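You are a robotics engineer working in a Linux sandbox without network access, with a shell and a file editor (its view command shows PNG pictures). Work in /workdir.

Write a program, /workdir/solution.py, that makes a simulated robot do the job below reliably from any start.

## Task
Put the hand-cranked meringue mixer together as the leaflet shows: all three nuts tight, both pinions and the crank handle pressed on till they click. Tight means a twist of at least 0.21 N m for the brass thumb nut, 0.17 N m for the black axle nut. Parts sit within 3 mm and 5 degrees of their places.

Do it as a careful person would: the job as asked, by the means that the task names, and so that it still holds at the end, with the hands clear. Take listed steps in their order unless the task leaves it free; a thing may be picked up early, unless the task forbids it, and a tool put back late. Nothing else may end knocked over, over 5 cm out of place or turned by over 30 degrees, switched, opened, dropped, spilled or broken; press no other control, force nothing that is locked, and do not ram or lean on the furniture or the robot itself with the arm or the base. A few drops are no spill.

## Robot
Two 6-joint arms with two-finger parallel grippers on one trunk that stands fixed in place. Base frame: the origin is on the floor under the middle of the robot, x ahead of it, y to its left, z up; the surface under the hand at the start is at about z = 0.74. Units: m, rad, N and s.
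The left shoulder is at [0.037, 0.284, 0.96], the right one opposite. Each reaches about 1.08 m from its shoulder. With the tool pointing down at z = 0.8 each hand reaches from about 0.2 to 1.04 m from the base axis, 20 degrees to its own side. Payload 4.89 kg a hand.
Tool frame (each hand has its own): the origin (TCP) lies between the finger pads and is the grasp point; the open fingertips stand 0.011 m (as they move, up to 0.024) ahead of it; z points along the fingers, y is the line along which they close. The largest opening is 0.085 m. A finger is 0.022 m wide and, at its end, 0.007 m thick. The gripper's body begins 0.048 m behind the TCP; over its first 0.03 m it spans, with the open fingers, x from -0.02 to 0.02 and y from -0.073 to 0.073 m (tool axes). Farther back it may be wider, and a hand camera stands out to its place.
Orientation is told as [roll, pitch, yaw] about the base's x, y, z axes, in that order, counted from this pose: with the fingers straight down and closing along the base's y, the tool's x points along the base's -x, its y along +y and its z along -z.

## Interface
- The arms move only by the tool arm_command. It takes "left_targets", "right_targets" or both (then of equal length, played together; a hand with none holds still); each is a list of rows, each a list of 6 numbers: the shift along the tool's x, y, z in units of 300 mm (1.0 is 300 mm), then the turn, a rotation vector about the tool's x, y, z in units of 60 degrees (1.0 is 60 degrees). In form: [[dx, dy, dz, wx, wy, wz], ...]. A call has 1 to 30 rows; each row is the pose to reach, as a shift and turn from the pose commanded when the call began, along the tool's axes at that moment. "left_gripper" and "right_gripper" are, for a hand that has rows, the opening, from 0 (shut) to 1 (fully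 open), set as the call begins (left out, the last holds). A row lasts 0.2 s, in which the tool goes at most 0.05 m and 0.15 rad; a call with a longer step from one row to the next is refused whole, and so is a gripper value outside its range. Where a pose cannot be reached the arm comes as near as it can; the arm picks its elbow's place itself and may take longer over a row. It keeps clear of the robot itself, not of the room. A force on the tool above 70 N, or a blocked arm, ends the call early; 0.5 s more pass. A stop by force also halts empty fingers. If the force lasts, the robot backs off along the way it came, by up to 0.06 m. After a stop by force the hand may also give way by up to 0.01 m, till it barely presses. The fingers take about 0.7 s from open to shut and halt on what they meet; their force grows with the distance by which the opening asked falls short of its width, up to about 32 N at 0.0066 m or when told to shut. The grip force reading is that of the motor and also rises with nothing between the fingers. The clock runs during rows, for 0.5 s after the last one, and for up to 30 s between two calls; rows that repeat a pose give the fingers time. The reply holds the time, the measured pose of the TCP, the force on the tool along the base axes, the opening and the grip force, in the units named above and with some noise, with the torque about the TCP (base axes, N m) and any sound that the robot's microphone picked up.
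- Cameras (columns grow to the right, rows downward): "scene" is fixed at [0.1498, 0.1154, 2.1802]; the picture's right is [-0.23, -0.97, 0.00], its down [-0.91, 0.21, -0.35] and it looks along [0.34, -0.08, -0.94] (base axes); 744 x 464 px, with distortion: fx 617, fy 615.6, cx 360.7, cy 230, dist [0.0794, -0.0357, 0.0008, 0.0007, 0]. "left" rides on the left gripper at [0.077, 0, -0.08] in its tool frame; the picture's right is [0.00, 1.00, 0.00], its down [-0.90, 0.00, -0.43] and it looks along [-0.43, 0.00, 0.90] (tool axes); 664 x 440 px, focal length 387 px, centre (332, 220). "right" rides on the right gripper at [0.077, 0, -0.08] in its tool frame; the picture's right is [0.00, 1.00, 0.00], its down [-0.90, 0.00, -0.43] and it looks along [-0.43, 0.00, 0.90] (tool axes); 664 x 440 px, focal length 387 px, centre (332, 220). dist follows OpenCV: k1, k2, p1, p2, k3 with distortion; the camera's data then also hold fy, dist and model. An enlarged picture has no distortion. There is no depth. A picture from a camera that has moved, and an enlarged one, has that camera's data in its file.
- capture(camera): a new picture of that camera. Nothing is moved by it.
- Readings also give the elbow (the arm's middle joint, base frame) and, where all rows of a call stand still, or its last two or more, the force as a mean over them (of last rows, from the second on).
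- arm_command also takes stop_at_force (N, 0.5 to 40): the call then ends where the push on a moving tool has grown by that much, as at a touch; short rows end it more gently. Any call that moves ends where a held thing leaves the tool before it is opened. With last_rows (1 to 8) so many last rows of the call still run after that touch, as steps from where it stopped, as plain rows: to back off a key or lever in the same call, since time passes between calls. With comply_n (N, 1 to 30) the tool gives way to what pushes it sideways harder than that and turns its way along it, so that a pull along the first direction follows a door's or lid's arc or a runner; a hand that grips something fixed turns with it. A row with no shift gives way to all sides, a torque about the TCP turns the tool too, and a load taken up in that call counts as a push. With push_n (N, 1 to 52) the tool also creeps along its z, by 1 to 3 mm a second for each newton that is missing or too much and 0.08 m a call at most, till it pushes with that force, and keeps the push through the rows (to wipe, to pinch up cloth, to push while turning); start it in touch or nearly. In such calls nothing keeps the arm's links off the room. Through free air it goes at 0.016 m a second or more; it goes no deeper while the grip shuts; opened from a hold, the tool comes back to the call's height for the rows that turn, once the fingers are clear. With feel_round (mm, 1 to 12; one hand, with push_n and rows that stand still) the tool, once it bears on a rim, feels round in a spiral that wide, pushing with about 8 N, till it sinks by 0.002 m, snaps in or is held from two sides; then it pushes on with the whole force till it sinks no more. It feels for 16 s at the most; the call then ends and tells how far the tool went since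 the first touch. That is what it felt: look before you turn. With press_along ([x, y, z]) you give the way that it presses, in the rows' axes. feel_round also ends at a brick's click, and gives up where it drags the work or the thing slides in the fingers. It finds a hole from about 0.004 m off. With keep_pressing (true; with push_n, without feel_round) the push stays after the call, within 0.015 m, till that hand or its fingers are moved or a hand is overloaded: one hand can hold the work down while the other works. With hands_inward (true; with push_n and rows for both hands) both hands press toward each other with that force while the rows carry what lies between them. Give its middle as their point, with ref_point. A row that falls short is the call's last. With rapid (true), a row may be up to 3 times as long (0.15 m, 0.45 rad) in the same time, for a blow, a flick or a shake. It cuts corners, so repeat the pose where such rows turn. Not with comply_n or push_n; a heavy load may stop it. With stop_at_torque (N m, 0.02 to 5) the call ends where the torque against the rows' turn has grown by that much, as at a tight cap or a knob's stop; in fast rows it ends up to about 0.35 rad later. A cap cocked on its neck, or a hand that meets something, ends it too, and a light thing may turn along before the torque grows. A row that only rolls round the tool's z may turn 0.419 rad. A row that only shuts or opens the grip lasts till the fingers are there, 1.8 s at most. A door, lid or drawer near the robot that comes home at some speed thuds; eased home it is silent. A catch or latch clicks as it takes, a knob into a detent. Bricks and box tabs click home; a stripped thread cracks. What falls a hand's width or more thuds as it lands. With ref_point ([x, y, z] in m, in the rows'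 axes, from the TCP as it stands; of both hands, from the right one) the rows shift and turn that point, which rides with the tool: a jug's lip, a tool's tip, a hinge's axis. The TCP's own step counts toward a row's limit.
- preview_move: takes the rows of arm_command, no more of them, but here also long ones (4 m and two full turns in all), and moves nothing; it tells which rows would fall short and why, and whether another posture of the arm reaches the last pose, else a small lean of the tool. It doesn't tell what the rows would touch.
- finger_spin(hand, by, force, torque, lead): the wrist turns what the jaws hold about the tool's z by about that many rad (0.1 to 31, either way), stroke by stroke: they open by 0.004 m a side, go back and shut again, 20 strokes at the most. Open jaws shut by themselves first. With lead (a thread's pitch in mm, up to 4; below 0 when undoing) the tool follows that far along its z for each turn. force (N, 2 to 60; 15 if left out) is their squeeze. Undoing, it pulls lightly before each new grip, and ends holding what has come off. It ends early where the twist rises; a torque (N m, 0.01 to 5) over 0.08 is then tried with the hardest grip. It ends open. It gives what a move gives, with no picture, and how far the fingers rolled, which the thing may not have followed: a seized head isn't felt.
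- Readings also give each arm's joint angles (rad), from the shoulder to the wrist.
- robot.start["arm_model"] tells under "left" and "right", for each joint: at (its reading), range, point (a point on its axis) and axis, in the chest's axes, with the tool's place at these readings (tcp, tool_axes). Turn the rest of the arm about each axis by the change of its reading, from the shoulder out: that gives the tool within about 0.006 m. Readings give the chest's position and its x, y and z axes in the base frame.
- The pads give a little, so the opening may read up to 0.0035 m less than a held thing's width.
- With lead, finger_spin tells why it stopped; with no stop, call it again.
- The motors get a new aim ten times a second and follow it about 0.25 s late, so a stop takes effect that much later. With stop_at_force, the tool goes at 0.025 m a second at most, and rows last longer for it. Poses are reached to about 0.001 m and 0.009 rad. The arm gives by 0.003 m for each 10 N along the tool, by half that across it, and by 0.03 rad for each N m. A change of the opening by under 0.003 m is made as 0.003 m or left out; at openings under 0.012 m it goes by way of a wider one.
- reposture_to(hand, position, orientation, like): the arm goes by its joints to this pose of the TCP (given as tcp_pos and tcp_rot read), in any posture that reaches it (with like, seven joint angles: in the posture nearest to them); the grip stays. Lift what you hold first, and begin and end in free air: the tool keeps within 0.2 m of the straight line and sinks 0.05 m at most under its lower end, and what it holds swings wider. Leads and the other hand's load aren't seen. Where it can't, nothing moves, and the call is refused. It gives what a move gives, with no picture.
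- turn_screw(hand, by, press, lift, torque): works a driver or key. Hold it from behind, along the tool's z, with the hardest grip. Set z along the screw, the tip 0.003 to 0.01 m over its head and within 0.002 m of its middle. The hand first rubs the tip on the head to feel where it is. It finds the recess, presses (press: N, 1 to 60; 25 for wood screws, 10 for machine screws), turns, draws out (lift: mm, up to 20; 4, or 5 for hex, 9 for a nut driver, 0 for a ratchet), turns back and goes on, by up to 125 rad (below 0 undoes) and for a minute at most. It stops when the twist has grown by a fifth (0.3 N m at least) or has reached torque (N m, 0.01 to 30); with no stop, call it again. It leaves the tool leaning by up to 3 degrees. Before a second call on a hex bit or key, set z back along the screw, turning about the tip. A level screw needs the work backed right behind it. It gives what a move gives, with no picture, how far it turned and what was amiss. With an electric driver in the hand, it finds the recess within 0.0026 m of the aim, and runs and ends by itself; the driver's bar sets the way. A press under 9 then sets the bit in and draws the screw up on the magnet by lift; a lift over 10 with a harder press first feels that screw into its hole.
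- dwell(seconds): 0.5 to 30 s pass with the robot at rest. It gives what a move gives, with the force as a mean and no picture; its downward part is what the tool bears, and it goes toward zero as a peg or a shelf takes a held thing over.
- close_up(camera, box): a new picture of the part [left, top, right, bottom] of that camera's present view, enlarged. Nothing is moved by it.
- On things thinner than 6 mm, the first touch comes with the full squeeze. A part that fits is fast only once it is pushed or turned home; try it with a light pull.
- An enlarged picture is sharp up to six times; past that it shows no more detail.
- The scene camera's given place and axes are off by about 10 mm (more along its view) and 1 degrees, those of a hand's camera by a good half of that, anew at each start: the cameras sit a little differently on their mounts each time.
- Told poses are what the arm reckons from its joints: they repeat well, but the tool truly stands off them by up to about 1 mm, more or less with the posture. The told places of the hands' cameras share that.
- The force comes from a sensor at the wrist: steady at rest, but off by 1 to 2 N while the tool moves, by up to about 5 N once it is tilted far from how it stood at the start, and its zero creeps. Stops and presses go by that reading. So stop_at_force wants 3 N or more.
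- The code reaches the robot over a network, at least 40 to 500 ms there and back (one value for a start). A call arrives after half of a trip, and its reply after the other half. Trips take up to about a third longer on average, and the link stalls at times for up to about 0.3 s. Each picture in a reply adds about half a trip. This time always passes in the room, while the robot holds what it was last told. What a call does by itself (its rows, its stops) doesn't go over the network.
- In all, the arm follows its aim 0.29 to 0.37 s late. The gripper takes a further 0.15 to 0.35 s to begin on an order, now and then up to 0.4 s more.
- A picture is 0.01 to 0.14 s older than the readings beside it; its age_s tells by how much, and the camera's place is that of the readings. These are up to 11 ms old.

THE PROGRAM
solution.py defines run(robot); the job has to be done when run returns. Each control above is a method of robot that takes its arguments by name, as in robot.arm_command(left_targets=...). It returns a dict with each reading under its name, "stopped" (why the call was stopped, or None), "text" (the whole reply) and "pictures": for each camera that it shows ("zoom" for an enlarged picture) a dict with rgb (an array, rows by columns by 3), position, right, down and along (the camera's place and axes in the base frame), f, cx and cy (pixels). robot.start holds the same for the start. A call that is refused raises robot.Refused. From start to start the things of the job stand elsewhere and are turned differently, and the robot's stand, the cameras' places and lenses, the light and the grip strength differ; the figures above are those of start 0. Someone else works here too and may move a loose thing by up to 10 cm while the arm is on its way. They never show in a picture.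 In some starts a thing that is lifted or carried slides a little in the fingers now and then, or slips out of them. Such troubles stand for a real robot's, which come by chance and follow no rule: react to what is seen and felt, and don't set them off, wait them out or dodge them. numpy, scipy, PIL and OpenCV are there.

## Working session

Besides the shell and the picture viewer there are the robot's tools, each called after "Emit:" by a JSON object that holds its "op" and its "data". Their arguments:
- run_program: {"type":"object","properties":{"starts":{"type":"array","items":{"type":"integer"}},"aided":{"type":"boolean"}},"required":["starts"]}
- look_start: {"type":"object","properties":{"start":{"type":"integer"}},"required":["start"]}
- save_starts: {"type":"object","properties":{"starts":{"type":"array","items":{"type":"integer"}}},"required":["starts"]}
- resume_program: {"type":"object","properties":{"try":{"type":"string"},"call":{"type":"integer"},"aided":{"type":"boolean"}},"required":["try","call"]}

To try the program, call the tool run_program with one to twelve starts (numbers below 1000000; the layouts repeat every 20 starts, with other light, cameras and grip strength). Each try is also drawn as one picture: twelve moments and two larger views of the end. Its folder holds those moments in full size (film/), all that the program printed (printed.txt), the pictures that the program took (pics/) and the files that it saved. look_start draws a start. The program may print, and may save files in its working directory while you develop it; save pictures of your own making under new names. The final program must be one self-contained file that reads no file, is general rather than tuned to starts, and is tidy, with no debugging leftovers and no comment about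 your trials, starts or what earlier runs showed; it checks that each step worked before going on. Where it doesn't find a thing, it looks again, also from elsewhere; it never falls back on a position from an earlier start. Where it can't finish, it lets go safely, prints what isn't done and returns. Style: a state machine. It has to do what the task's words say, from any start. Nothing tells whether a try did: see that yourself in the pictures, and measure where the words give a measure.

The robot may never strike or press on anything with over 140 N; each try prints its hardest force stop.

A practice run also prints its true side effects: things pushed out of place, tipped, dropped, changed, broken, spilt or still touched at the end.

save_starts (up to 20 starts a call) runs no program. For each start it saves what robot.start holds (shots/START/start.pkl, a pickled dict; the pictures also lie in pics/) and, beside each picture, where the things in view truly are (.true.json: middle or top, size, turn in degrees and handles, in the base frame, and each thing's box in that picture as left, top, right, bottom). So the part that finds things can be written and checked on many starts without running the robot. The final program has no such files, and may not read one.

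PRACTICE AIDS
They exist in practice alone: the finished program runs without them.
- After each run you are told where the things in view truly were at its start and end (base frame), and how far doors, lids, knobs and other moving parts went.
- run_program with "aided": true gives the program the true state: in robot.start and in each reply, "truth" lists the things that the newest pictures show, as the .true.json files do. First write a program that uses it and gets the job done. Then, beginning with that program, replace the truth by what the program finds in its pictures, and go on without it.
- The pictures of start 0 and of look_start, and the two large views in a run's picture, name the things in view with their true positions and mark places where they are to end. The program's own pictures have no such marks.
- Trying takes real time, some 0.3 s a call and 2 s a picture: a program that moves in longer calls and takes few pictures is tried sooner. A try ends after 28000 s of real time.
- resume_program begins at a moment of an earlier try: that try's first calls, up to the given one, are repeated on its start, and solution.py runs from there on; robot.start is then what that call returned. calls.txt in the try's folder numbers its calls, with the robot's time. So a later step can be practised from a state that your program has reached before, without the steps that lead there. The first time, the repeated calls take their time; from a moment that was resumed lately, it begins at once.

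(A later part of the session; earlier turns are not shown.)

Emit:
{"op": "run_program", "data": {"starts": [78,80,81,83,84,85,86]}}

```text
start 78: the program ran to its end; ended at 1726 s after 620 calls; force stops 0; side effects: none; picture: runs/027_start78/film.png
truly, at the start (base frame, m): beater stand middle [0.605, -0.02, 0.801], turned -90.0 degrees; bowl ring middle [0.6, 0.185, 0.757], turned 90.0 degrees; copper bowl middle [0.529, 0.373, 0.787], turned 91.0 degrees; bridge middle [0.753, 0.129, 0.779], turned -76.0 degrees; balloon beater middle [0.714, -0.118, 0.789], turned 111.0 degrees; balloon beater middle [0.701, -0.205, 0.798], turned 19.0 degrees; spacer middle [0.57, -0.313, 0.755], turned 116.0 degrees; big gear middle [0.607, -0.411, 0.763], turned -18.0 degrees; washer middle [0.695, -0.265, 0.759], turned 90.0 degrees; brass thumb nut middle [0.679, -0.315, 0.756], turned -140.0 degrees; pinion middle [0.794, -0.12, 0.746], turned -166.0 degrees; brass thumb nut middle [0.549, -0.254, 0.756], turned 56.0 degrees; pinion middle [0.639, -0.238, 0.755], turned -167.0 degrees; black axle nut middle [0.811, -0.39, 0.757], turned 22.0 degrees; crank handle middle [0.79, -0.43, 0.759], turned 178.0 degrees; drying board middle [0.67, 0.26, 0.749], turned -90.0 degrees
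truly, at the end (base frame, m): beater stand middle [0.605, -0.02, 0.801], turned -90.0 degrees; bowl ring middle [0.606, -0.02, 0.764], turned 91.0 degrees; copper bowl middle [0.606, -0.021, 0.8], turned 68.0 degrees; bridge middle [0.621, -0.02, 0.87], turned -90.0 degrees; balloon beater middle [0.605, -0.044, 0.822], turned 114.0 degrees; balloon beater middle [0.606, 0.004, 0.822], turned 19.0 degrees; spacer middle [0.652, -0.019, 0.856], turned 116.0 degrees; big gear middle [0.651, -0.019, 0.877], turned -87.0 degrees; washer middle [0.651, -0.019, 0.887], turned 91.0 degrees; brass thumb nut middle [0.605, 0.066, 0.857], turned -175.0 degrees; pinion middle [0.605, -0.044, 0.867], turned -118.0 degrees; brass thumb nut middle [0.605, -0.106, 0.857], turned 22.0 degrees; pinion middle [0.606, 0.004, 0.867], turned -166.0 degrees; black axle nut middle [0.651, -0.02, 0.897], turned -79.0 degrees; crank handle middle [0.682, -0.018, 0.899], turned -79.0 degrees; drying board middle [0.67, -0.3, 0.761], turned -90.0 degrees
Setback: the ring slipped out of the fingers.
Setback: the thumb nut slipped out of the fingers.
Setback: the thumb nut slipped out of the fingers.
The mixer is assembled.

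start 80: the program ran to its end; ended at 1724 s after 567 calls; force stops 0; side effects: none; picture: runs/027_start80/film.png
truly, at the start (base frame, m): beater stand middle [0.611, 0.022, 0.801], turned -87.0 degrees; bowl ring middle [0.532, 0.222, 0.757], turned 41.0 degrees; copper bowl middle [0.583, 0.423, 0.787], turned -81.0 degrees; bridge middle [0.74, 0.299, 0.786], turned -93.0 degrees; balloon beater middle [0.765, -0.16, 0.798], turned 90.0 degrees; balloon beater middle [0.765, -0.245, 0.798], turned 90.0 degrees; spacer middle [0.572, -0.272, 0.755], turned 166.0 degrees; big gear middle [0.607, -0.372, 0.763], turned -147.0 degrees; washer middle [0.695, -0.215, 0.759], turned 90.0 degrees; brass thumb nut middle [0.68, -0.262, 0.756], turned -36.0 degrees; pinion middle [0.518, -0.171, 0.751], turned 160.0 degrees; brass thumb nut middle [0.735, -0.061, 0.747], turned -23.0 degrees; pinion middle [0.556, -0.219, 0.755], turned 102.0 degrees; black axle nut middle [0.772, -0.43, 0.748], turned 165.0 degrees; crank handle middle [0.696, -0.351, 0.759], turned -146.0 degrees; drying board middle [0.659, 0.304, 0.749], turned -93.0 degrees
truly, at the end (base frame, m): beater stand middle [0.611, 0.022, 0.801], turned -87.0 degrees; bowl ring middle [0.612, 0.022, 0.764], turned -46.0 degrees; copper bowl middle [0.613, 0.021, 0.8], turned -104.0 degrees; bridge middle [0.628, 0.022, 0.87], turned -87.0 degrees; balloon beater middle [0.611, 0.046, 0.822], turned 98.0 degrees; balloon beater middle [0.613, -0.002, 0.822], turned 89.0 degrees; big gear middle [0.657, 0.024, 0.877], turned -86.0 degrees; brass thumb nut middle [0.616, -0.064, 0.857], turned -85.0 degrees; pinion middle [0.613, -0.002, 0.867], turned -152.0 degrees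; brass thumb nut middle [0.607, 0.108, 0.857], turned -142.0 degrees; pinion middle [0.611, 0.046, 0.867], turned 102.0 degrees; black axle nut middle [0.658, 0.024, 0.897], turned -81.0 degrees; crank handle middle [0.688, 0.026, 0.899], turned -23.0 degrees; drying board middle [0.659, 0.304, 0.749], turned -93.0 degrees; drying board middle [0.67, -0.25, 0.761], turned -90.0 degrees
Setback: the ring slipped out of the fingers.
The mixer is assembled.

start 81: the program ran to its end; ended at 1534 s after 540 calls; force stops 0; side effects: none; picture: runs/027_start81/film.png
truly, at the start (base frame, m): beater stand middle [0.616, -0.068, 0.801], turned -88.0 degrees; bowl ring middle [0.591, 0.135, 0.757], turned 91.0 degrees; copper bowl middle [0.56, 0.342, 0.787], turned 72.0 degrees; bridge middle [0.758, 0.135, 0.785], turned 96.0 degrees; balloon beater middle [0.705, -0.253, 0.798], turned -119.0 degrees; balloon beater middle [0.553, -0.228, 0.798], turned -88.0 degrees; spacer middle [0.751, -0.18, 0.746], turned 63.0 degrees; big gear middle [0.825, -0.389, 0.761], turned 70.0 degrees; washer middle [0.695, -0.315, 0.759], turned 90.0 degrees; brass thumb nut middle [0.518, -0.293, 0.752], turned -147.0 degrees; pinion middle [0.608, -0.283, 0.755], turned -139.0 degrees; brass thumb nut middle [0.545, -0.346, 0.756], turned -174.0 degrees; pinion middle [0.614, -0.342, 0.755], turned -4.0 degrees; black axle nut middle [0.607, -0.474, 0.757], turned 110.0 degrees; crank handle middle [0.735, -0.442, 0.759], turned -36.0 degrees; drying board middle [0.67, -0.35, 0.761], turned -90.0 degrees
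truly, at the end (base frame, m): beater stand middle [0.616, -0.068, 0.801], turned -88.0 degrees; bowl ring middle [0.616, -0.069, 0.764], turned 137.0 degrees; copper bowl middle [0.617, -0.068, 0.8], turned 50.0 degrees; bridge middle [0.632, -0.068, 0.87], turned -88.0 degrees; balloon beater middle [0.616, -0.045, 0.822], turned -119.0 degrees; balloon beater middle [0.617, -0.092, 0.822], turned -87.0 degrees; big gear middle [0.663, -0.067, 0.877], turned -88.0 degrees; brass thumb nut middle [0.614, 0.018, 0.857], turned -174.0 degrees; pinion middle [0.616, -0.045, 0.867], turned -155.0 degrees; brass thumb nut middle [0.618, -0.154, 0.857], turned 83.0 degrees; pinion middle [0.617, -0.092, 0.867], turned 28.0 degrees; black axle nut middle [0.662, -0.067, 0.897], turned 98.0 degrees; crank handle middle [0.694, -0.066, 0.899], turned -67.0 degrees; drying board middle [0.67, -0.35, 0.761], turned -90.0 degrees; drying board middle [0.66, 0.212, 0.749], turned -89.0 degrees
Setback: the thumb nut slipped out of the fingers.
The mixer is assembled.

start 83: the program ran to its end; ended at 1570 s after 514 calls; force stops 0; side effects: none; picture: runs/027_start83/film.png
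truly, at the start (base frame, m): beater stand middle [0.565, -0.021, 0.801], turned -91.0 degrees; bowl ring middle [0.468, 0.171, 0.756], turned 3.0 degrees; copper bowl middle [0.432, 0.346, 0.784], turned -73.0 degrees; bridge middle [0.721, 0.28, 0.785], turned 0.0 degrees; balloon beater middle [0.687, -0.169, 0.798], turned -93.0 degrees; balloon beater middle [0.589, -0.325, 0.798], turned -123.0 degrees; spacer middle [0.679, -0.108, 0.746], turned -21.0 degrees; big gear middle [0.481, -0.426, 0.763], turned -106.0 degrees; washer middle [0.645, -0.265, 0.759], turned 90.0 degrees; brass thumb nut middle [0.578, -0.231, 0.756], turned 42.0 degrees; pinion middle [0.467, -0.166, 0.751], turned -119.0 degrees; brass thumb nut middle [0.49, -0.287, 0.756], turned 14.0 degrees; pinion middle [0.654, -0.323, 0.755], turned -56.0 degrees; black axle nut middle [0.773, -0.436, 0.753], turned 45.0 degrees; crank handle middle [0.654, -0.47, 0.75], turned -83.0 degrees; drying board middle [0.62, -0.3, 0.761], turned -90.0 degrees
truly, at the end (base frame, m): beater stand middle [0.565, -0.021, 0.801], turned -91.0 degrees; bowl ring middle [0.565, -0.022, 0.764], turned 24.0 degrees; copper bowl middle [0.565, -0.022, 0.8], turned -54.0 degrees; bridge middle [0.582, -0.022, 0.87], turned -91.0 degrees; balloon beater middle [0.567, 0.003, 0.822], turned -93.0 degrees; balloon beater middle [0.566, -0.045, 0.822], turned -123.0 degrees; big gear middle [0.612, -0.022, 0.877], turned -89.0 degrees; brass thumb nut middle [0.564, -0.107, 0.857], turned 48.0 degrees; pinion middle [0.566, -0.045, 0.867], turned 66.0 degrees; brass thumb nut middle [0.567, 0.065, 0.857], turned 6.0 degrees; pinion middle [0.567, 0.003, 0.867], turned -73.0 degrees; black axle nut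 middle [0.612, -0.022, 0.897], turned 33.0 degrees; crank handle middle [0.643, -0.022, 0.899], turned 157.0 degrees; drying board middle [0.6, 0.28, 0.749], turned -87.0 degrees; drying board middle [0.62, -0.3, 0.761], turned -90.0 degrees
Setback: the pinion has moved.
Setback: the pinion is not where it was.
The mixer is assembled.

start 84: the program ran to its end; ended at 1547 s after 459 calls; force stops 0; side effects: none; picture: runs/027_start84/film.png
truly, at the start (base frame, m): beater stand middle [0.557, -0.015, 0.801], turned -89.0 degrees; bowl ring middle [0.55, 0.185, 0.757], turned 90.0 degrees; copper bowl middle [0.513, 0.364, 0.787], turned -126.0 degrees; bridge middle [0.707, 0.218, 0.787], turned 76.0 degrees; balloon beater middle [0.67, -0.112, 0.789], turned 44.0 degrees; balloon beater middle [0.609, -0.323, 0.798], turned -19.0 degrees; spacer middle [0.595, -0.174, 0.755], turned -164.0 degrees; big gear middle [0.472, -0.393, 0.763], turned -87.0 degrees; washer middle [0.624, -0.27, 0.759], turned 92.0 degrees; brass thumb nut middle [0.524, -0.176, 0.756], turned -27.0 degrees; pinion middle [0.664, -0.283, 0.755], turned 111.0 degrees; brass thumb nut middle [0.508, -0.324, 0.756], turned -174.0 degrees; pinion middle [0.703, -0.258, 0.755], turned -180.0 degrees; black axle nut middle [0.738, -0.436, 0.757], turned -66.0 degrees; crank handle middle [0.667, -0.422, 0.759], turned 178.0 degrees; drying board middle [0.62, 0.26, 0.749], turned -90.0 degrees
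truly, at the end (base frame, m): beater stand middle [0.557, -0.015, 0.801], turned -89.0 degrees; bowl ring middle [0.558, -0.015, 0.764], turned 61.0 degrees; copper bowl middle [0.558, -0.015, 0.8], turned -149.0 degrees; bridge middle [0.574, -0.014, 0.87], turned -89.0 degrees; balloon beater middle [0.559, -0.038, 0.822], turned 44.0 degrees; balloon beater middle [0.558, 0.01, 0.822], turned -18.0 degrees; spacer middle [0.605, -0.014, 0.856], turned -149.0 degrees; big gear middle [0.604, -0.014, 0.877], turned -88.0 degrees; washer middle [0.605, -0.014, 0.887], turned 92.0 degrees; brass thumb nut middle [0.559, -0.101, 0.857], turned -61.0 degrees; pinion middle [0.558, 0.01, 0.867], turned 141.0 degrees; brass thumb nut middle [0.556, 0.071, 0.857], turned 139.0 degrees; pinion middle [0.559, -0.038, 0.867], turned -45.0 degrees; black axle nut middle [0.604, -0.014, 0.897], turned -80.0 degrees; crank handle middle [0.635, -0.013, 0.899], turned -83.0 degrees; drying board middle [0.6, -0.306, 0.761], turned -88.0 degrees
The mixer is assembled.

start 85: the program ran to its end; ended at 1796 s after 539 calls; force stops 0; side effects: none; picture: runs/027_start85/film.png
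truly, at the start (base frame, m): beater stand middle [0.632, -0.014, 0.801], turned -86.0 degrees; bowl ring middle [0.548, 0.213, 0.757], turned 53.0 degrees; copper bowl middle [0.578, 0.39, 0.787], turned 149.0 degrees; bridge middle [0.74, 0.274, 0.786], turned -86.0 degrees; balloon beater middle [0.765, -0.21, 0.798], turned 90.0 degrees; balloon beater middle [0.765, -0.295, 0.798], turned 90.0 degrees; spacer middle [0.679, -0.141, 0.75], turned -2.0 degrees; big gear middle [0.526, -0.439, 0.762], turned -81.0 degrees; washer middle [0.695, -0.265, 0.759], turned 90.0 degrees; brass thumb nut middle [0.519, -0.216, 0.753], turned 58.0 degrees; pinion middle [0.597, -0.166, 0.755], turned 90.0 degrees; brass thumb nut middle [0.707, -0.215, 0.756], turned -167.0 degrees; pinion middle [0.524, -0.147, 0.746], turned 167.0 degrees; black axle nut middle [0.599, -0.449, 0.753], turned 10.0 degrees; crank handle middle [0.705, -0.374, 0.759], turned -129.0 degrees; drying board middle [0.67, -0.3, 0.761], turned -90.0 degrees
truly, at the end (base frame, m): beater stand middle [0.632, -0.014, 0.801], turned -86.0 degrees; bowl ring middle [0.633, -0.014, 0.764], turned 31.0 degrees; copper bowl middle [0.633, -0.014, 0.8], turned 126.0 degrees; bridge middle [0.648, -0.013, 0.87], turned -86.0 degrees; balloon beater middle [0.631, 0.01, 0.822], turned 90.0 degrees; balloon beater middle [0.634, -0.038, 0.822], turned 106.0 degrees; big gear middle [0.678, -0.011, 0.877], turned -86.0 degrees; brass thumb nut middle [0.627, 0.072, 0.857], turned 27.0 degrees; pinion middle [0.634, -0.038, 0.867], turned 120.0 degrees; brass thumb nut middle [0.638, -0.1, 0.857], turned -176.0 degrees; pinion middle [0.631, 0.01, 0.867], turned -118.0 degrees; black axle nut middle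 [0.678, -0.011, 0.897], turned -85.0 degrees; crank handle middle [0.709, -0.008, 0.899], turned -2.0 degrees; drying board middle [0.66, 0.268, 0.749], turned -86.0 degrees; drying board middle [0.67, -0.3, 0.761], turned -90.0 degrees
Setback: the beater slipped out of the fingers.
The mixer is assembled.

start 86: the program ran to its end; ended at 1389 s after 469 calls; force stops 0; side effects: none; picture: runs/027_start86/film.png
truly, at the start (base frame, m): beater stand middle [0.569, 0.077, 0.801], turned -93.0 degrees; bowl ring middle [0.54, 0.264, 0.757], turned -13.0 degrees; copper bowl middle [0.547, 0.446, 0.787], turned 84.0 degrees; bridge middle [0.682, 0.37, 0.786], turned -87.0 degrees; balloon beater middle [0.715, -0.114, 0.798], turned 91.0 degrees; balloon beater middle [0.485, -0.085, 0.798], turned 72.0 degrees; spacer middle [0.63, -0.084, 0.755], turned 97.0 degrees; big gear middle [0.472, -0.319, 0.762], turned 116.0 degrees; washer middle [0.646, -0.17, 0.759], turned 91.0 degrees; brass thumb nut middle [0.657, -0.222, 0.756], turned 16.0 degrees; pinion middle [0.72, -0.022, 0.746], turned 116.0 degrees; brass thumb nut middle [0.575, -0.133, 0.756], turned 147.0 degrees; pinion middle [0.588, -0.203, 0.755], turned -79.0 degrees; black axle nut middle [0.692, -0.292, 0.757], turned -34.0 degrees; crank handle middle [0.755, -0.299, 0.759], turned -30.0 degrees; drying board middle [0.601, 0.366, 0.749], turned -87.0 degrees
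truly, at the end (base frame, m): beater stand middle [0.569, 0.077, 0.801], turned -92.0 degrees; copper bowl middle [0.57, 0.078, 0.8], turned 107.0 degrees; bridge middle [0.585, 0.076, 0.87], turned -92.0 degrees; balloon beater middle [0.568, 0.053, 0.822], turned 91.0 degrees; balloon beater middle [0.57, 0.102, 0.822], turned 73.0 degrees; spacer middle [0.615, 0.075, 0.856], turned 96.0 degrees; big gear middle [0.614, 0.075, 0.877], turned -91.0 degrees; brass thumb nut middle [0.572, 0.163, 0.857], turned 3.0 degrees; pinion middle [0.57, 0.102, 0.867], turned 116.0 degrees; brass thumb nut middle [0.565, -0.009, 0.857], turned 120.0 degrees; pinion middle [0.568, 0.053, 0.867], turned -49.0 degrees; black axle nut middle [0.615, 0.075, 0.897], turned -45.0 degrees; crank handle middle [0.645, 0.074, 0.899], turned -63.0 degrees; drying board middle [0.601, 0.366, 0.749], turned -87.0 degrees; drying board middle [0.621, -0.205, 0.761], turned -89.0 degrees
The mixer is assembled.
```

```bash
cd /workdir; md5sum solution.py; ls runs/027_start80 runs/027_start80/film; ls runs/027_start80/pics | tail -14; tail -25 runs/027_start80/calls.txt; cat runs/027_start80/printed.txt
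```

```text
70321f2b04f11368dfebf4b255a1e7f6  solution.py
runs/027_start80:
calls.txt
film
film.png
pics
printed.txt
solution.py

runs/027_start80/film:
00_0s.png
01_38s.png
02_101s.png
03_134s.png
04_192s.png
05_303s.png
06_421s.png
07_758s.png
08_1070s.png
09_1253s.png
10_1524s.png
11_1724s.png
591_zoom.json
591_zoom.png
596_zoom.json
596_zoom.png
600_zoom.json
600_zoom.png
601_zoom.json
601_zoom.png
607_zoom.json
607_zoom.png
618_zoom.json
618_zoom.png
619_zoom.json
619_zoom.png
543 1672.4 s close_up
544 1681.2 s arm_command
545 1683.5 s arm_command
546 1686.5 s arm_command
547 1686.6 s close_up
548 1686.9 s close_up
549 1689.1 s arm_command
550 1690.5 s arm_command
551 1693.2 s arm_command
552 1694.7 s arm_command
553 1696.7 s arm_command
554 1696.8 s close_up
555 1698.7 s arm_command
556 1702.6 s arm_command
557 1704.0 s arm_command
558 1706.7 s arm_command
559 1709.2 s arm_command
560 1711.6 s arm_command
561 1713.2 s arm_command
562 1714.8 s arm_command
563 1716.9 s arm_command
564 1717.0 s close_up
565 1717.6 s close_up
566 1722.2 s arm_command
567 1723.7 s arm_command
Setback: the ring slipped out of the fingers.
The mixer is assembled.
```

View /workdir/runs/027_start86/film.png

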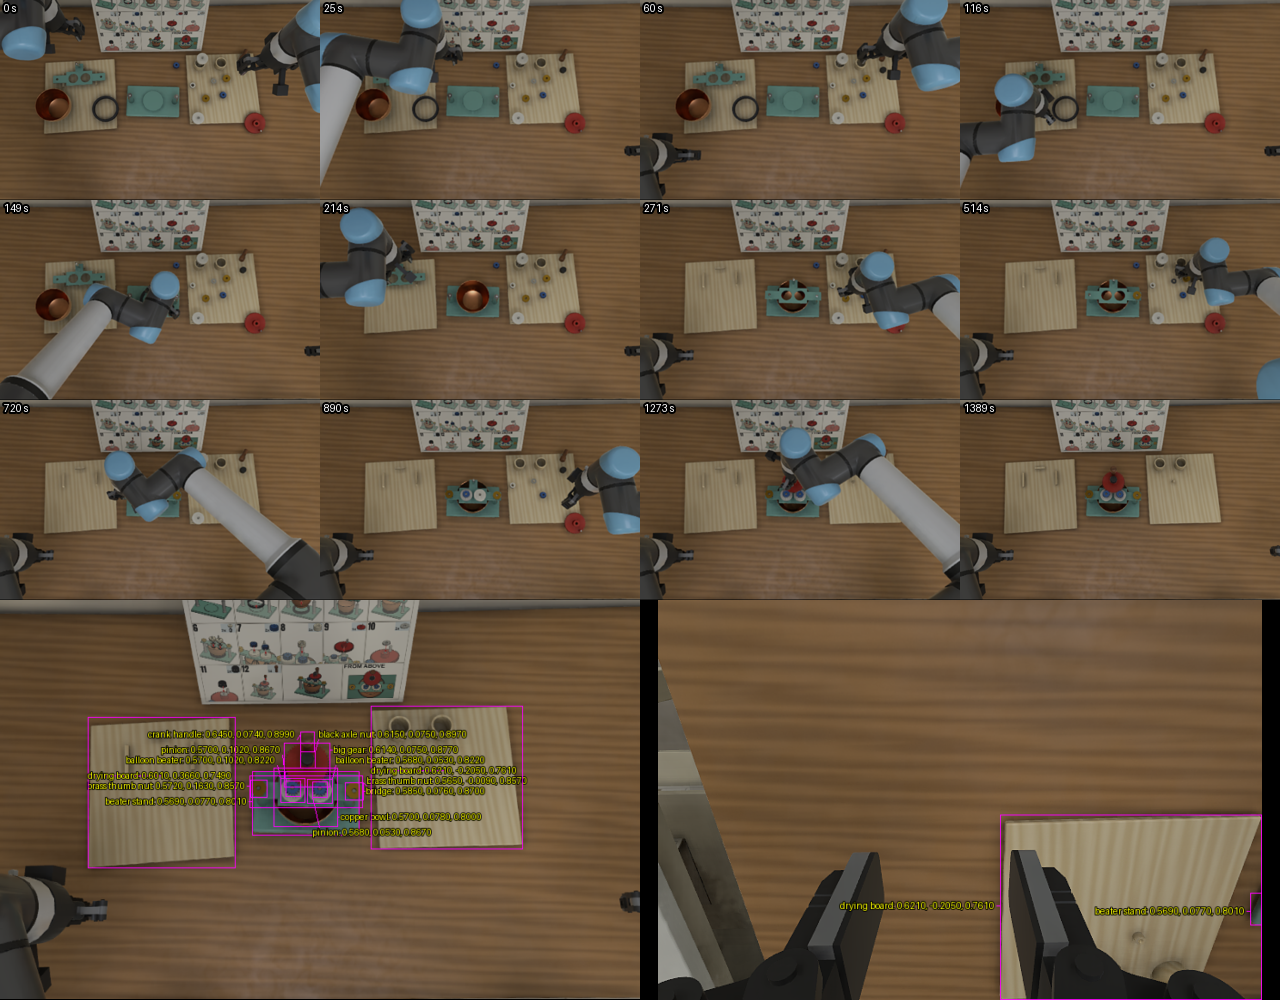

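```bash
cd /workdir && cat > dev/x_end.py <<'EOF'
import sys,glob,cv2,numpy as np
rows=[]
for d in sorted(glob.glob(f'/workdir/runs/{sys.argv[1]}_start*')):
    film=cv2.imread(sorted(glob.glob(d+'/film/*.png'))[-1])
    z=sorted(glob.glob(d+'/pics/*_zoom.png'),key=lambda p:int(p.split('/')[-1].split('_')[0]))
    ims=[film]+[cv2.imread(p)[::-1,::-1] for p in (z[-5],z[-2])]
    ims=[cv2.resize(np.clip(i*1.35,0,255).astype(np.uint8),(330,214),interpolation=cv2.INTER_AREA) for i in ims]
    cv2.putText(ims[0],d.split('_')[-1],(4,16),0,.55,(0,255,255),2)
    rows.append(np.hstack(ims))
rows+= [rows[0]*0]*(len(rows)%2)
cv2.imwrite('/workdir/v/a.png',np.vstack([np.hstack(rows[k:k+2]) for k in range(0,len(rows),2)]))
EOF
python3 dev/x_end.py 027
```

```text
(no output)
```

View /workdir/v/a.png

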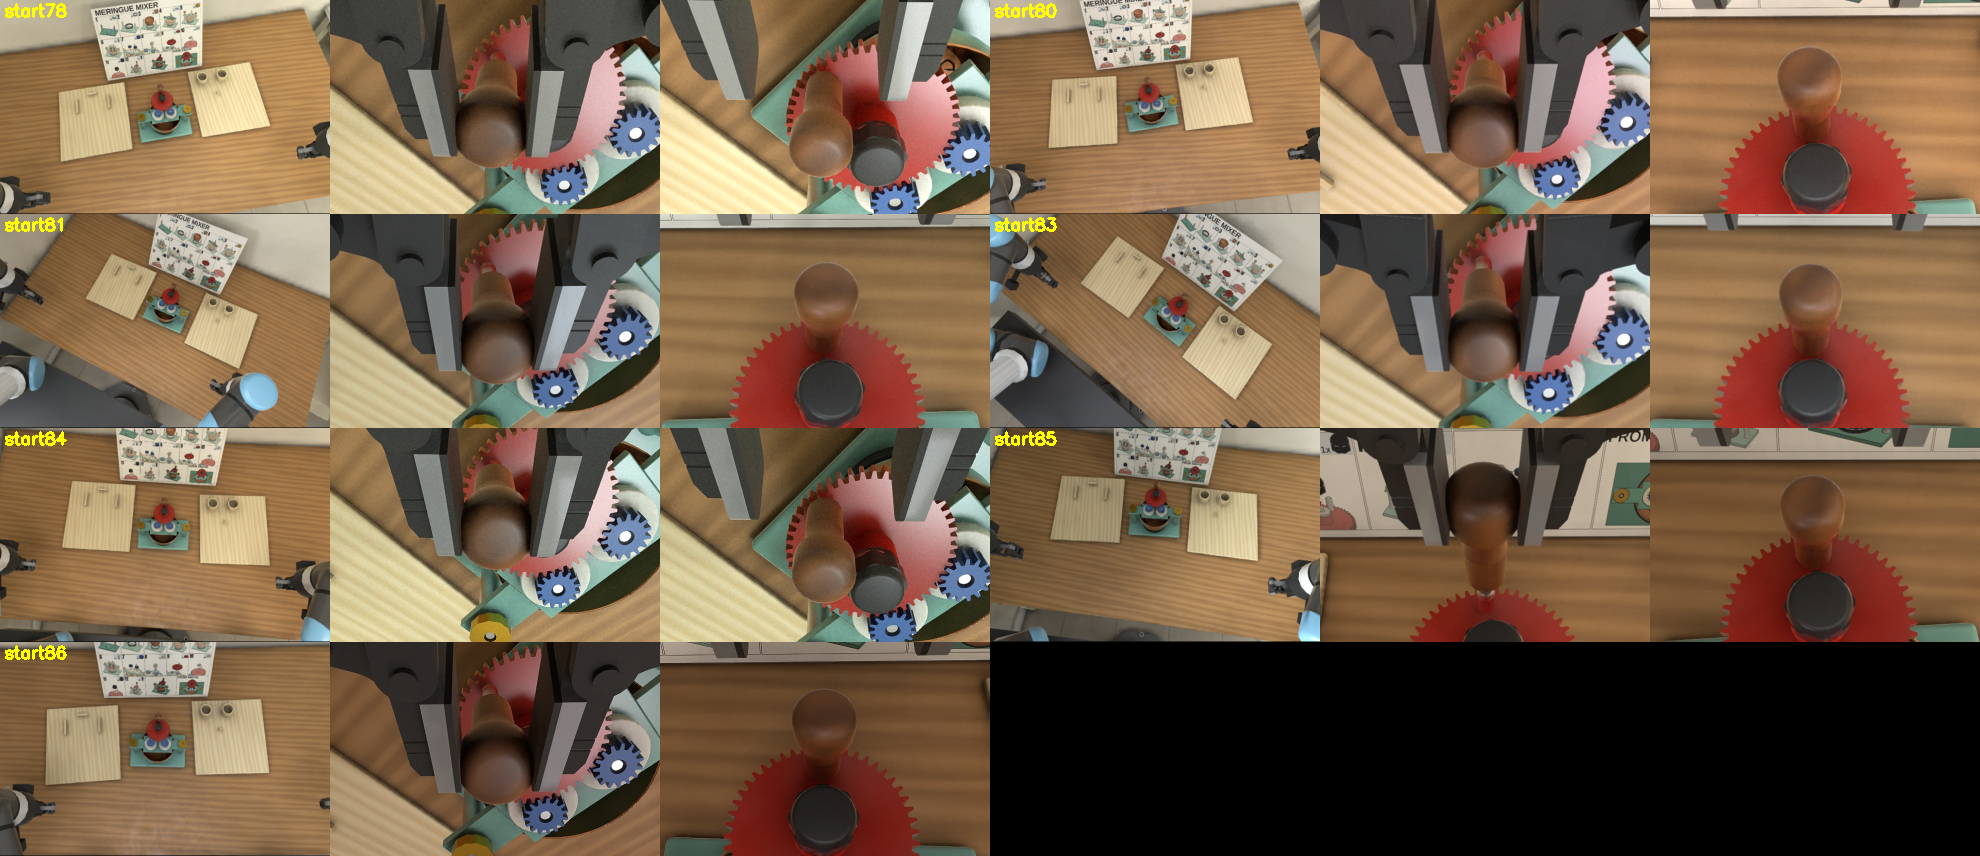

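Emit:
{"op": "run_program", "data": {"starts": [87,88,90,91,92,94,109]}}

```text
start 87: the program ran to its end; ended at 1946 s after 670 calls; force stops 0; side effects: none; picture: runs/028_start87/film.png
truly, at the start (base frame, m): beater stand middle [0.605, -0.02, 0.801], turned -90.0 degrees; bowl ring middle [0.737, 0.164, 0.757], turned 93.0 degrees; copper bowl middle [0.547, 0.371, 0.787], turned 164.0 degrees; bridge middle [0.788, 0.321, 0.782], turned -5.0 degrees; balloon beater middle [0.683, -0.319, 0.798], turned 163.0 degrees; balloon beater middle [0.809, -0.281, 0.798], turned -87.0 degrees; spacer middle [0.727, -0.148, 0.746], turned 112.0 degrees; big gear middle [0.537, -0.366, 0.763], turned 35.0 degrees; washer middle [0.695, -0.265, 0.759], turned 90.0 degrees; brass thumb nut middle [0.64, -0.152, 0.751], turned -60.0 degrees; pinion middle [0.801, -0.125, 0.746], turned 125.0 degrees; brass thumb nut middle [0.548, -0.186, 0.756], turned -133.0 degrees; pinion middle [0.753, -0.258, 0.755], turned -19.0 degrees; black axle nut middle [0.78, -0.448, 0.753], turned 68.0 degrees; crank handle middle [0.91, -0.379, 0.75], turned -4.0 degrees; drying board middle [0.67, -0.3, 0.761], turned -90.0 degrees
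truly, at the end (base frame, m): beater stand middle [0.605, -0.02, 0.801], turned -90.0 degrees; bowl ring middle [0.606, -0.019, 0.764], turned 47.0 degrees; copper bowl middle [0.606, -0.02, 0.8], turned 141.0 degrees; bridge middle [0.621, -0.021, 0.87], turned -90.0 degrees; balloon beater middle [0.606, 0.004, 0.822], turned 165.0 degrees; balloon beater middle [0.605, -0.045, 0.822], turned -72.0 degrees; big gear middle [0.651, -0.02, 0.877], turned -87.0 degrees; brass thumb nut middle [0.605, 0.066, 0.857], turned -84.0 degrees; pinion middle [0.606, 0.004, 0.867], turned 78.0 degrees; brass thumb nut middle [0.605, -0.106, 0.857], turned -150.0 degrees; pinion middle [0.605, -0.045, 0.867], turned 101.0 degrees; black axle nut middle [0.651, -0.021, 0.897], turned -32.0 degrees; crank handle middle [0.682, -0.019, 0.899], turned 72.0 degrees; drying board middle [0.665, 0.287, 0.749], turned -87.0 degrees; drying board middle [0.67, -0.3, 0.761], turned -90.0 degrees
Setback: the fingers did not shut on the thumb nut as they should.
Setback: the thumb nut is not where it was.
Setback: the beater is not where it was.
Setback: the pinion is not where it was.
The mixer is assembled.

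start 88: the program ran to its end; ended at 1526 s after 516 calls; force stops 0; side effects: none; picture: runs/028_start88/film.png
truly, at the start (base frame, m): beater stand middle [0.563, -0.025, 0.801], turned -90.0 degrees; bowl ring middle [0.562, 0.162, 0.757], turned -165.0 degrees; copper bowl middle [0.469, 0.335, 0.787], turned 70.0 degrees; bridge middle [0.688, 0.255, 0.786], turned -91.0 degrees; balloon beater middle [0.693, -0.215, 0.798], turned 90.0 degrees; balloon beater middle [0.692, -0.3, 0.798], turned 90.0 degrees; spacer middle [0.657, -0.116, 0.746], turned 20.0 degrees; big gear middle [0.514, -0.453, 0.762], turned -65.0 degrees; washer middle [0.623, -0.27, 0.759], turned 90.0 degrees; brass thumb nut middle [0.469, -0.216, 0.756], turned 123.0 degrees; pinion middle [0.725, -0.145, 0.746], turned -160.0 degrees; brass thumb nut middle [0.477, -0.286, 0.756], turned 136.0 degrees; pinion middle [0.586, -0.252, 0.755], turned 174.0 degrees; black axle nut middle [0.529, -0.337, 0.757], turned 160.0 degrees; crank handle middle [0.757, -0.405, 0.754], turned 132.0 degrees; drying board middle [0.597, -0.305, 0.761], turned -90.0 degrees
truly, at the end (base frame, m): beater stand middle [0.563, -0.025, 0.801], turned -90.0 degrees; bowl ring middle [0.564, -0.025, 0.764], turned 151.0 degrees; copper bowl middle [0.564, -0.027, 0.8], turned 47.0 degrees; bridge middle [0.579, -0.025, 0.87], turned -90.0 degrees; balloon beater middle [0.563, -0.001, 0.822], turned 90.0 degrees; balloon beater middle [0.564, -0.049, 0.822], turned 90.0 degrees; big gear middle [0.609, -0.026, 0.877], turned -89.0 degrees; brass thumb nut middle [0.563, 0.061, 0.857], turned 103.0 degrees; pinion middle [0.563, -0.001, 0.867], turned 110.0 degrees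; brass thumb nut middle [0.562, -0.111, 0.857], turned 117.0 degrees; pinion middle [0.564, -0.049, 0.867], turned -141.0 degrees; black axle nut middle [0.609, -0.025, 0.897], turned 146.0 degrees; crank handle middle [0.64, -0.025, 0.899], turned -175.0 degrees; drying board middle [0.597, -0.305, 0.761], turned -90.0 degrees; drying board middle [0.607, 0.257, 0.749], turned -91.0 degrees
Setback: no spacer is to be seen.
The mixer is assembled.

start 90: the program ran to its end; ended at 2358 s after 853 calls; force stops 0; side effects: none; picture: runs/028_start90/film.png
truly, at the start (base frame, m): beater stand middle [0.555, -0.12, 0.801], turned -90.0 degrees; bowl ring middle [0.528, 0.109, 0.757], turned 89.0 degrees; copper bowl middle [0.502, 0.275, 0.787], turned 149.0 degrees; bridge middle [0.683, 0.124, 0.786], turned -102.0 degrees; balloon beater middle [0.731, -0.284, 0.798], turned 88.0 degrees; balloon beater middle [0.715, -0.409, 0.798], turned 89.0 degrees; spacer middle [0.585, -0.378, 0.755], turned -102.0 degrees; big gear middle [0.506, -0.545, 0.763], turned 37.0 degrees; washer middle [0.646, -0.377, 0.759], turned 89.0 degrees; brass thumb nut middle [0.495, -0.33, 0.756], turned 53.0 degrees; pinion middle [0.569, -0.329, 0.755], turned -94.0 degrees; brass thumb nut middle [0.592, -0.281, 0.756], turned -5.0 degrees; pinion middle [0.557, -0.43, 0.755], turned 103.0 degrees; black axle nut middle [0.608, -0.473, 0.757], turned 7.0 degrees; crank handle middle [0.375, -0.413, 0.75], turned -169.0 degrees; drying board middle [0.62, -0.412, 0.761], turned -91.0 degrees
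truly, at the end (base frame, m): beater stand middle [0.555, -0.12, 0.801], turned -90.0 degrees; bowl ring middle [0.555, -0.121, 0.764], turned 135.0 degrees; copper bowl middle [0.556, -0.121, 0.8], turned 156.0 degrees; bridge middle [0.571, -0.12, 0.87], turned -90.0 degrees; balloon beater middle [0.555, -0.143, 0.822], turned 87.0 degrees; balloon beater middle [0.555, -0.095, 0.822], turned 90.0 degrees; big gear middle [0.601, -0.119, 0.877], turned -88.0 degrees; brass thumb nut middle [0.555, -0.034, 0.857], turned 34.0 degrees; pinion middle [0.555, -0.095, 0.867], turned -94.0 degrees; brass thumb nut middle [0.555, -0.206, 0.857], turned -87.0 degrees; pinion middle [0.555, -0.143, 0.867], turned 149.0 degrees; black axle nut middle [0.601, -0.12, 0.897], turned 5.0 degrees; crank handle middle [0.632, -0.119, 0.899], turned 163.0 degrees; drying board middle [0.62, -0.412, 0.761], turned -91.0 degrees; drying board middle [0.599, 0.183, 0.749], turned -91.0 degrees
Setback: the bowl slipped out of the fingers.
Setback: the pinion slipped out of the fingers.
Setback: the cap nut has moved.
Setback: the cap nut is not where it was.
Setback: the handle has been taken up several times to no avail.
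Setback: the handle has been taken up several times to no avail.
The mixer is assembled.

start 91: the program ran to its end; ended at 1900 s after 574 calls; force stops 0; side effects: none; picture: runs/028_start91/film.png
truly, at the start (base frame, m): beater stand middle [0.573, -0.009, 0.801], turned -94.0 degrees; bowl ring middle [0.536, 0.193, 0.757], turned 91.0 degrees; copper bowl middle [0.531, 0.357, 0.787], turned 127.0 degrees; bridge middle [0.686, 0.271, 0.786], turned -89.0 degrees; balloon beater middle [0.74, -0.132, 0.789], turned 74.0 degrees; balloon beater middle [0.548, -0.326, 0.798], turned -102.0 degrees; spacer middle [0.675, -0.124, 0.746], turned 165.0 degrees; big gear middle [0.56, -0.453, 0.761], turned -72.0 degrees; washer middle [0.645, -0.265, 0.759], turned 90.0 degrees; brass thumb nut middle [0.663, -0.219, 0.756], turned 114.0 degrees; pinion middle [0.551, -0.264, 0.755], turned 69.0 degrees; brass thumb nut middle [0.486, -0.288, 0.756], turned 134.0 degrees; pinion middle [0.645, -0.307, 0.755], turned -138.0 degrees; black axle nut middle [0.685, -0.433, 0.757], turned -1.0 degrees; crank handle middle [0.606, -0.356, 0.759], turned 38.0 degrees; drying board middle [0.62, -0.3, 0.761], turned -90.0 degrees
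truly, at the end (base frame, m): beater stand middle [0.573, -0.009, 0.801], turned -94.0 degrees; bowl ring middle [0.573, -0.009, 0.764], turned 83.0 degrees; copper bowl middle [0.574, -0.009, 0.8], turned 150.0 degrees; bridge middle [0.589, -0.011, 0.87], turned -94.0 degrees; balloon beater middle [0.575, 0.015, 0.822], turned 75.0 degrees; balloon beater middle [0.572, -0.033, 0.822], turned -102.0 degrees; big gear middle [0.619, -0.013, 0.877], turned -91.0 degrees; washer middle [0.619, -0.013, 0.887], turned 90.0 degrees; brass thumb nut middle [0.579, 0.076, 0.857], turned 94.0 degrees; pinion middle [0.575, 0.015, 0.867], turned 70.0 degrees; brass thumb nut middle [0.567, -0.095, 0.857], turned 114.0 degrees; pinion middle [0.572, -0.033, 0.867], turned -139.0 degrees; black axle nut middle [0.619, -0.013, 0.897], turned 1.0 degrees; crank handle middle [0.65, -0.013, 0.899], turned -26.0 degrees; drying board middle [0.605, 0.269, 0.749], turned -89.0 degrees; drying board middle [0.62, -0.3, 0.761], turned -90.0 degrees
Setback: the ring has moved.
Setback: the ring is not where it was.
Setback: the thumb nut slipped out of the fingers.
The mixer is assembled.

start 92: the program ran to its end; ended at 1601 s after 506 calls; force stops 0; side effects: none; picture: runs/028_start92/film.png
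truly, at the start (base frame, m): beater stand middle [0.559, -0.021, 0.801], turned -88.0 degrees; bowl ring middle [0.477, 0.169, 0.757], turned 108.0 degrees; copper bowl middle [0.525, 0.372, 0.787], turned 1.0 degrees; bridge middle [0.664, 0.286, 0.786], turned -83.0 degrees; balloon beater middle [0.731, -0.123, 0.789], turned 7.0 degrees; balloon beater middle [0.753, -0.308, 0.798], turned -80.0 degrees; spacer middle [0.555, -0.14, 0.75], turned 0.0 degrees; big gear middle [0.514, -0.35, 0.763], turned -110.0 degrees; washer middle [0.645, -0.265, 0.759], turned 90.0 degrees; brass thumb nut middle [0.482, -0.166, 0.756], turned -34.0 degrees; pinion middle [0.669, -0.125, 0.746], turned 63.0 degrees; brass thumb nut middle [0.591, -0.242, 0.756], turned -155.0 degrees; pinion middle [0.618, -0.312, 0.755], turned 4.0 degrees; black axle nut middle [0.651, -0.45, 0.753], turned 175.0 degrees; crank handle middle [0.741, -0.472, 0.75], turned -101.0 degrees; drying board middle [0.62, -0.3, 0.761], turned -90.0 degrees
truly, at the end (base frame, m): beater stand middle [0.559, -0.021, 0.801], turned -88.0 degrees; bowl ring middle [0.559, -0.021, 0.764], turned 154.0 degrees; copper bowl middle [0.559, -0.02, 0.8], turned -21.0 degrees; bridge middle [0.575, -0.02, 0.87], turned -88.0 degrees; balloon beater middle [0.559, 0.003, 0.822], turned 7.0 degrees; balloon beater middle [0.561, -0.044, 0.822], turned -80.0 degrees; spacer middle [0.604, -0.019, 0.856], turned -171.0 degrees; big gear middle [0.605, -0.019, 0.877], turned -87.0 degrees; brass thumb nut middle [0.562, -0.107, 0.857], turned -65.0 degrees; pinion middle [0.561, -0.044, 0.867], turned 70.0 degrees; brass thumb nut middle [0.557, 0.065, 0.857], turned -175.0 degrees; pinion middle [0.559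, 0.003, 0.867], turned 4.0 degrees; black axle nut middle [0.605, -0.019, 0.897], turned 70.0 degrees; crank handle middle [0.636, -0.017, 0.899], turned -165.0 degrees; drying board middle [0.62, -0.3, 0.761], turned -90.0 degrees; drying board middle [0.62, 0.26, 0.749], turned -90.0 degrees
Setback: the gear is not where it was.
The mixer is assembled.

start 94: the program ran to its end; ended at 1570 s after 502 calls; force stops 0; side effects: none; picture: runs/028_start94/film.png
truly, at the start (base frame, m): beater stand middle [0.578, -0.019, 0.801], turned -98.0 degrees; bowl ring middle [0.545, 0.185, 0.757], turned 97.0 degrees; copper bowl middle [0.489, 0.325, 0.787], turned -104.0 degrees; bridge middle [0.739, 0.31, 0.783], turned -168.0 degrees; balloon beater middle [0.74, -0.141, 0.789], turned -129.0 degrees; balloon beater middle [0.715, -0.295, 0.798], turned 90.0 degrees; spacer middle [0.618, -0.309, 0.755], turned 31.0 degrees; big gear middle [0.524, -0.429, 0.763], turned 85.0 degrees; washer middle [0.645, -0.265, 0.759], turned 90.0 degrees; brass thumb nut middle [0.535, -0.33, 0.756], turned -50.0 degrees; pinion middle [0.547, -0.198, 0.755], turned 12.0 degrees; brass thumb nut middle [0.477, -0.31, 0.756], turned 168.0 degrees; pinion middle [0.605, -0.241, 0.755], turned 140.0 degrees; black axle nut middle [0.605, -0.435, 0.757], turned -17.0 degrees; crank handle middle [0.727, -0.457, 0.755], turned -70.0 degrees; drying board middle [0.62, -0.3, 0.761], turned -90.0 degrees
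truly, at the end (base frame, m): beater stand middle [0.578, -0.019, 0.801], turned -98.0 degrees; bowl ring middle [0.578, -0.019, 0.764], turned 120.0 degrees; copper bowl middle [0.579, -0.02, 0.8], turned -81.0 degrees; bridge middle [0.594, -0.022, 0.87], turned -98.0 degrees; balloon beater middle [0.583, 0.005, 0.822], turned -128.0 degrees; balloon beater middle [0.575, -0.042, 0.822], turned 90.0 degrees; big gear middle [0.625, -0.025, 0.877], turned -96.0 degrees; washer middle [0.624, -0.026, 0.887], turned 90.0 degrees; brass thumb nut middle [0.59, 0.066, 0.857], turned -1.0 degrees; pinion middle [0.583, 0.005, 0.867], turned -18.0 degrees; brass thumb nut middle [0.567, -0.104, 0.857], turned 149.0 degrees; pinion middle [0.575, -0.042, 0.867], turned 170.0 degrees; black axle nut middle [0.624, -0.026, 0.897], turned -33.0 degrees; crank handle middle [0.655, -0.029, 0.899], turned -37.0 degrees; drying board middle [0.605, 0.269, 0.749], turned -83.0 degrees; drying board middle [0.62, -0.3, 0.761], turned -90.0 degrees
Setback: the thumb nut has moved.
Setback: the thumb nut is not where it was.
The mixer is assembled.

start 109: the program ran to its end; ended at 2110 s after 667 calls; force stops 0; side effects: none; picture: runs/028_start109/film.png
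truly, at the start (base frame, m): beater stand middle [0.611, 0.039, 0.801], turned -92.0 degrees; bowl ring middle [0.596, 0.232, 0.757], turned 89.0 degrees; copper bowl middle [0.511, 0.417, 0.785], turned -106.0 degrees; bridge middle [0.748, 0.304, 0.786], turned -91.0 degrees; balloon beater middle [0.782, -0.047, 0.759], turned 176.0 degrees; balloon beater middle [0.765, -0.245, 0.798], turned 90.0 degrees; spacer middle [0.713, -0.276, 0.755], turned -114.0 degrees; big gear middle [0.603, -0.349, 0.763], turned 77.0 degrees; washer middle [0.695, -0.215, 0.759], turned 90.0 degrees; brass thumb nut middle [0.579, -0.167, 0.756], turned -92.0 degrees; pinion middle [0.708, -0.103, 0.752], turned 39.0 degrees; brass thumb nut middle [0.603, -0.261, 0.756], turned 131.0 degrees; pinion middle [0.641, -0.121, 0.755], turned 36.0 degrees; black axle nut middle [0.829, -0.295, 0.752], turned -90.0 degrees; crank handle middle [0.762, -0.312, 0.759], turned -84.0 degrees; drying board middle [0.667, 0.306, 0.749], turned -91.0 degrees
truly, at the end (base frame, m): beater stand middle [0.611, 0.039, 0.801], turned -92.0 degrees; bowl ring middle [0.611, 0.039, 0.764], turned 133.0 degrees; copper bowl middle [0.613, 0.039, 0.8], turned -83.0 degrees; bridge middle [0.628, 0.038, 0.87], turned -91.0 degrees; balloon beater middle [0.611, 0.014, 0.822], turned -8.0 degrees; balloon beater middle [0.612, 0.062, 0.822], turned 90.0 degrees; spacer middle [0.658, 0.038, 0.856], turned -113.0 degrees; big gear middle [0.658, 0.037, 0.877], turned -90.0 degrees; brass thumb nut middle [0.609, -0.047, 0.857], turned -111.0 degrees; pinion middle [0.611, 0.014, 0.867], turned -179.0 degrees; brass thumb nut middle [0.614, 0.125, 0.857], turned 120.0 degrees; pinion middle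 [0.612, 0.062, 0.867], turned 51.0 degrees; black axle nut middle [0.658, 0.037, 0.897], turned -170.0 degrees; crank handle middle [0.689, 0.037, 0.899], turned -65.0 degrees; drying board middle [0.668, 0.306, 0.749], turned -91.0 degrees; drying board middle [0.67, -0.25, 0.761], turned -90.0 degrees
Setback: the bridge is not where it was.
Setback: the beater slipped out of the fingers.
Setback: the gear slipped out of the fingers.
The mixer is assembled.
```

```bash
cd /workdir; python3 dev/x_end.py 028
```

```text
(no output)
```

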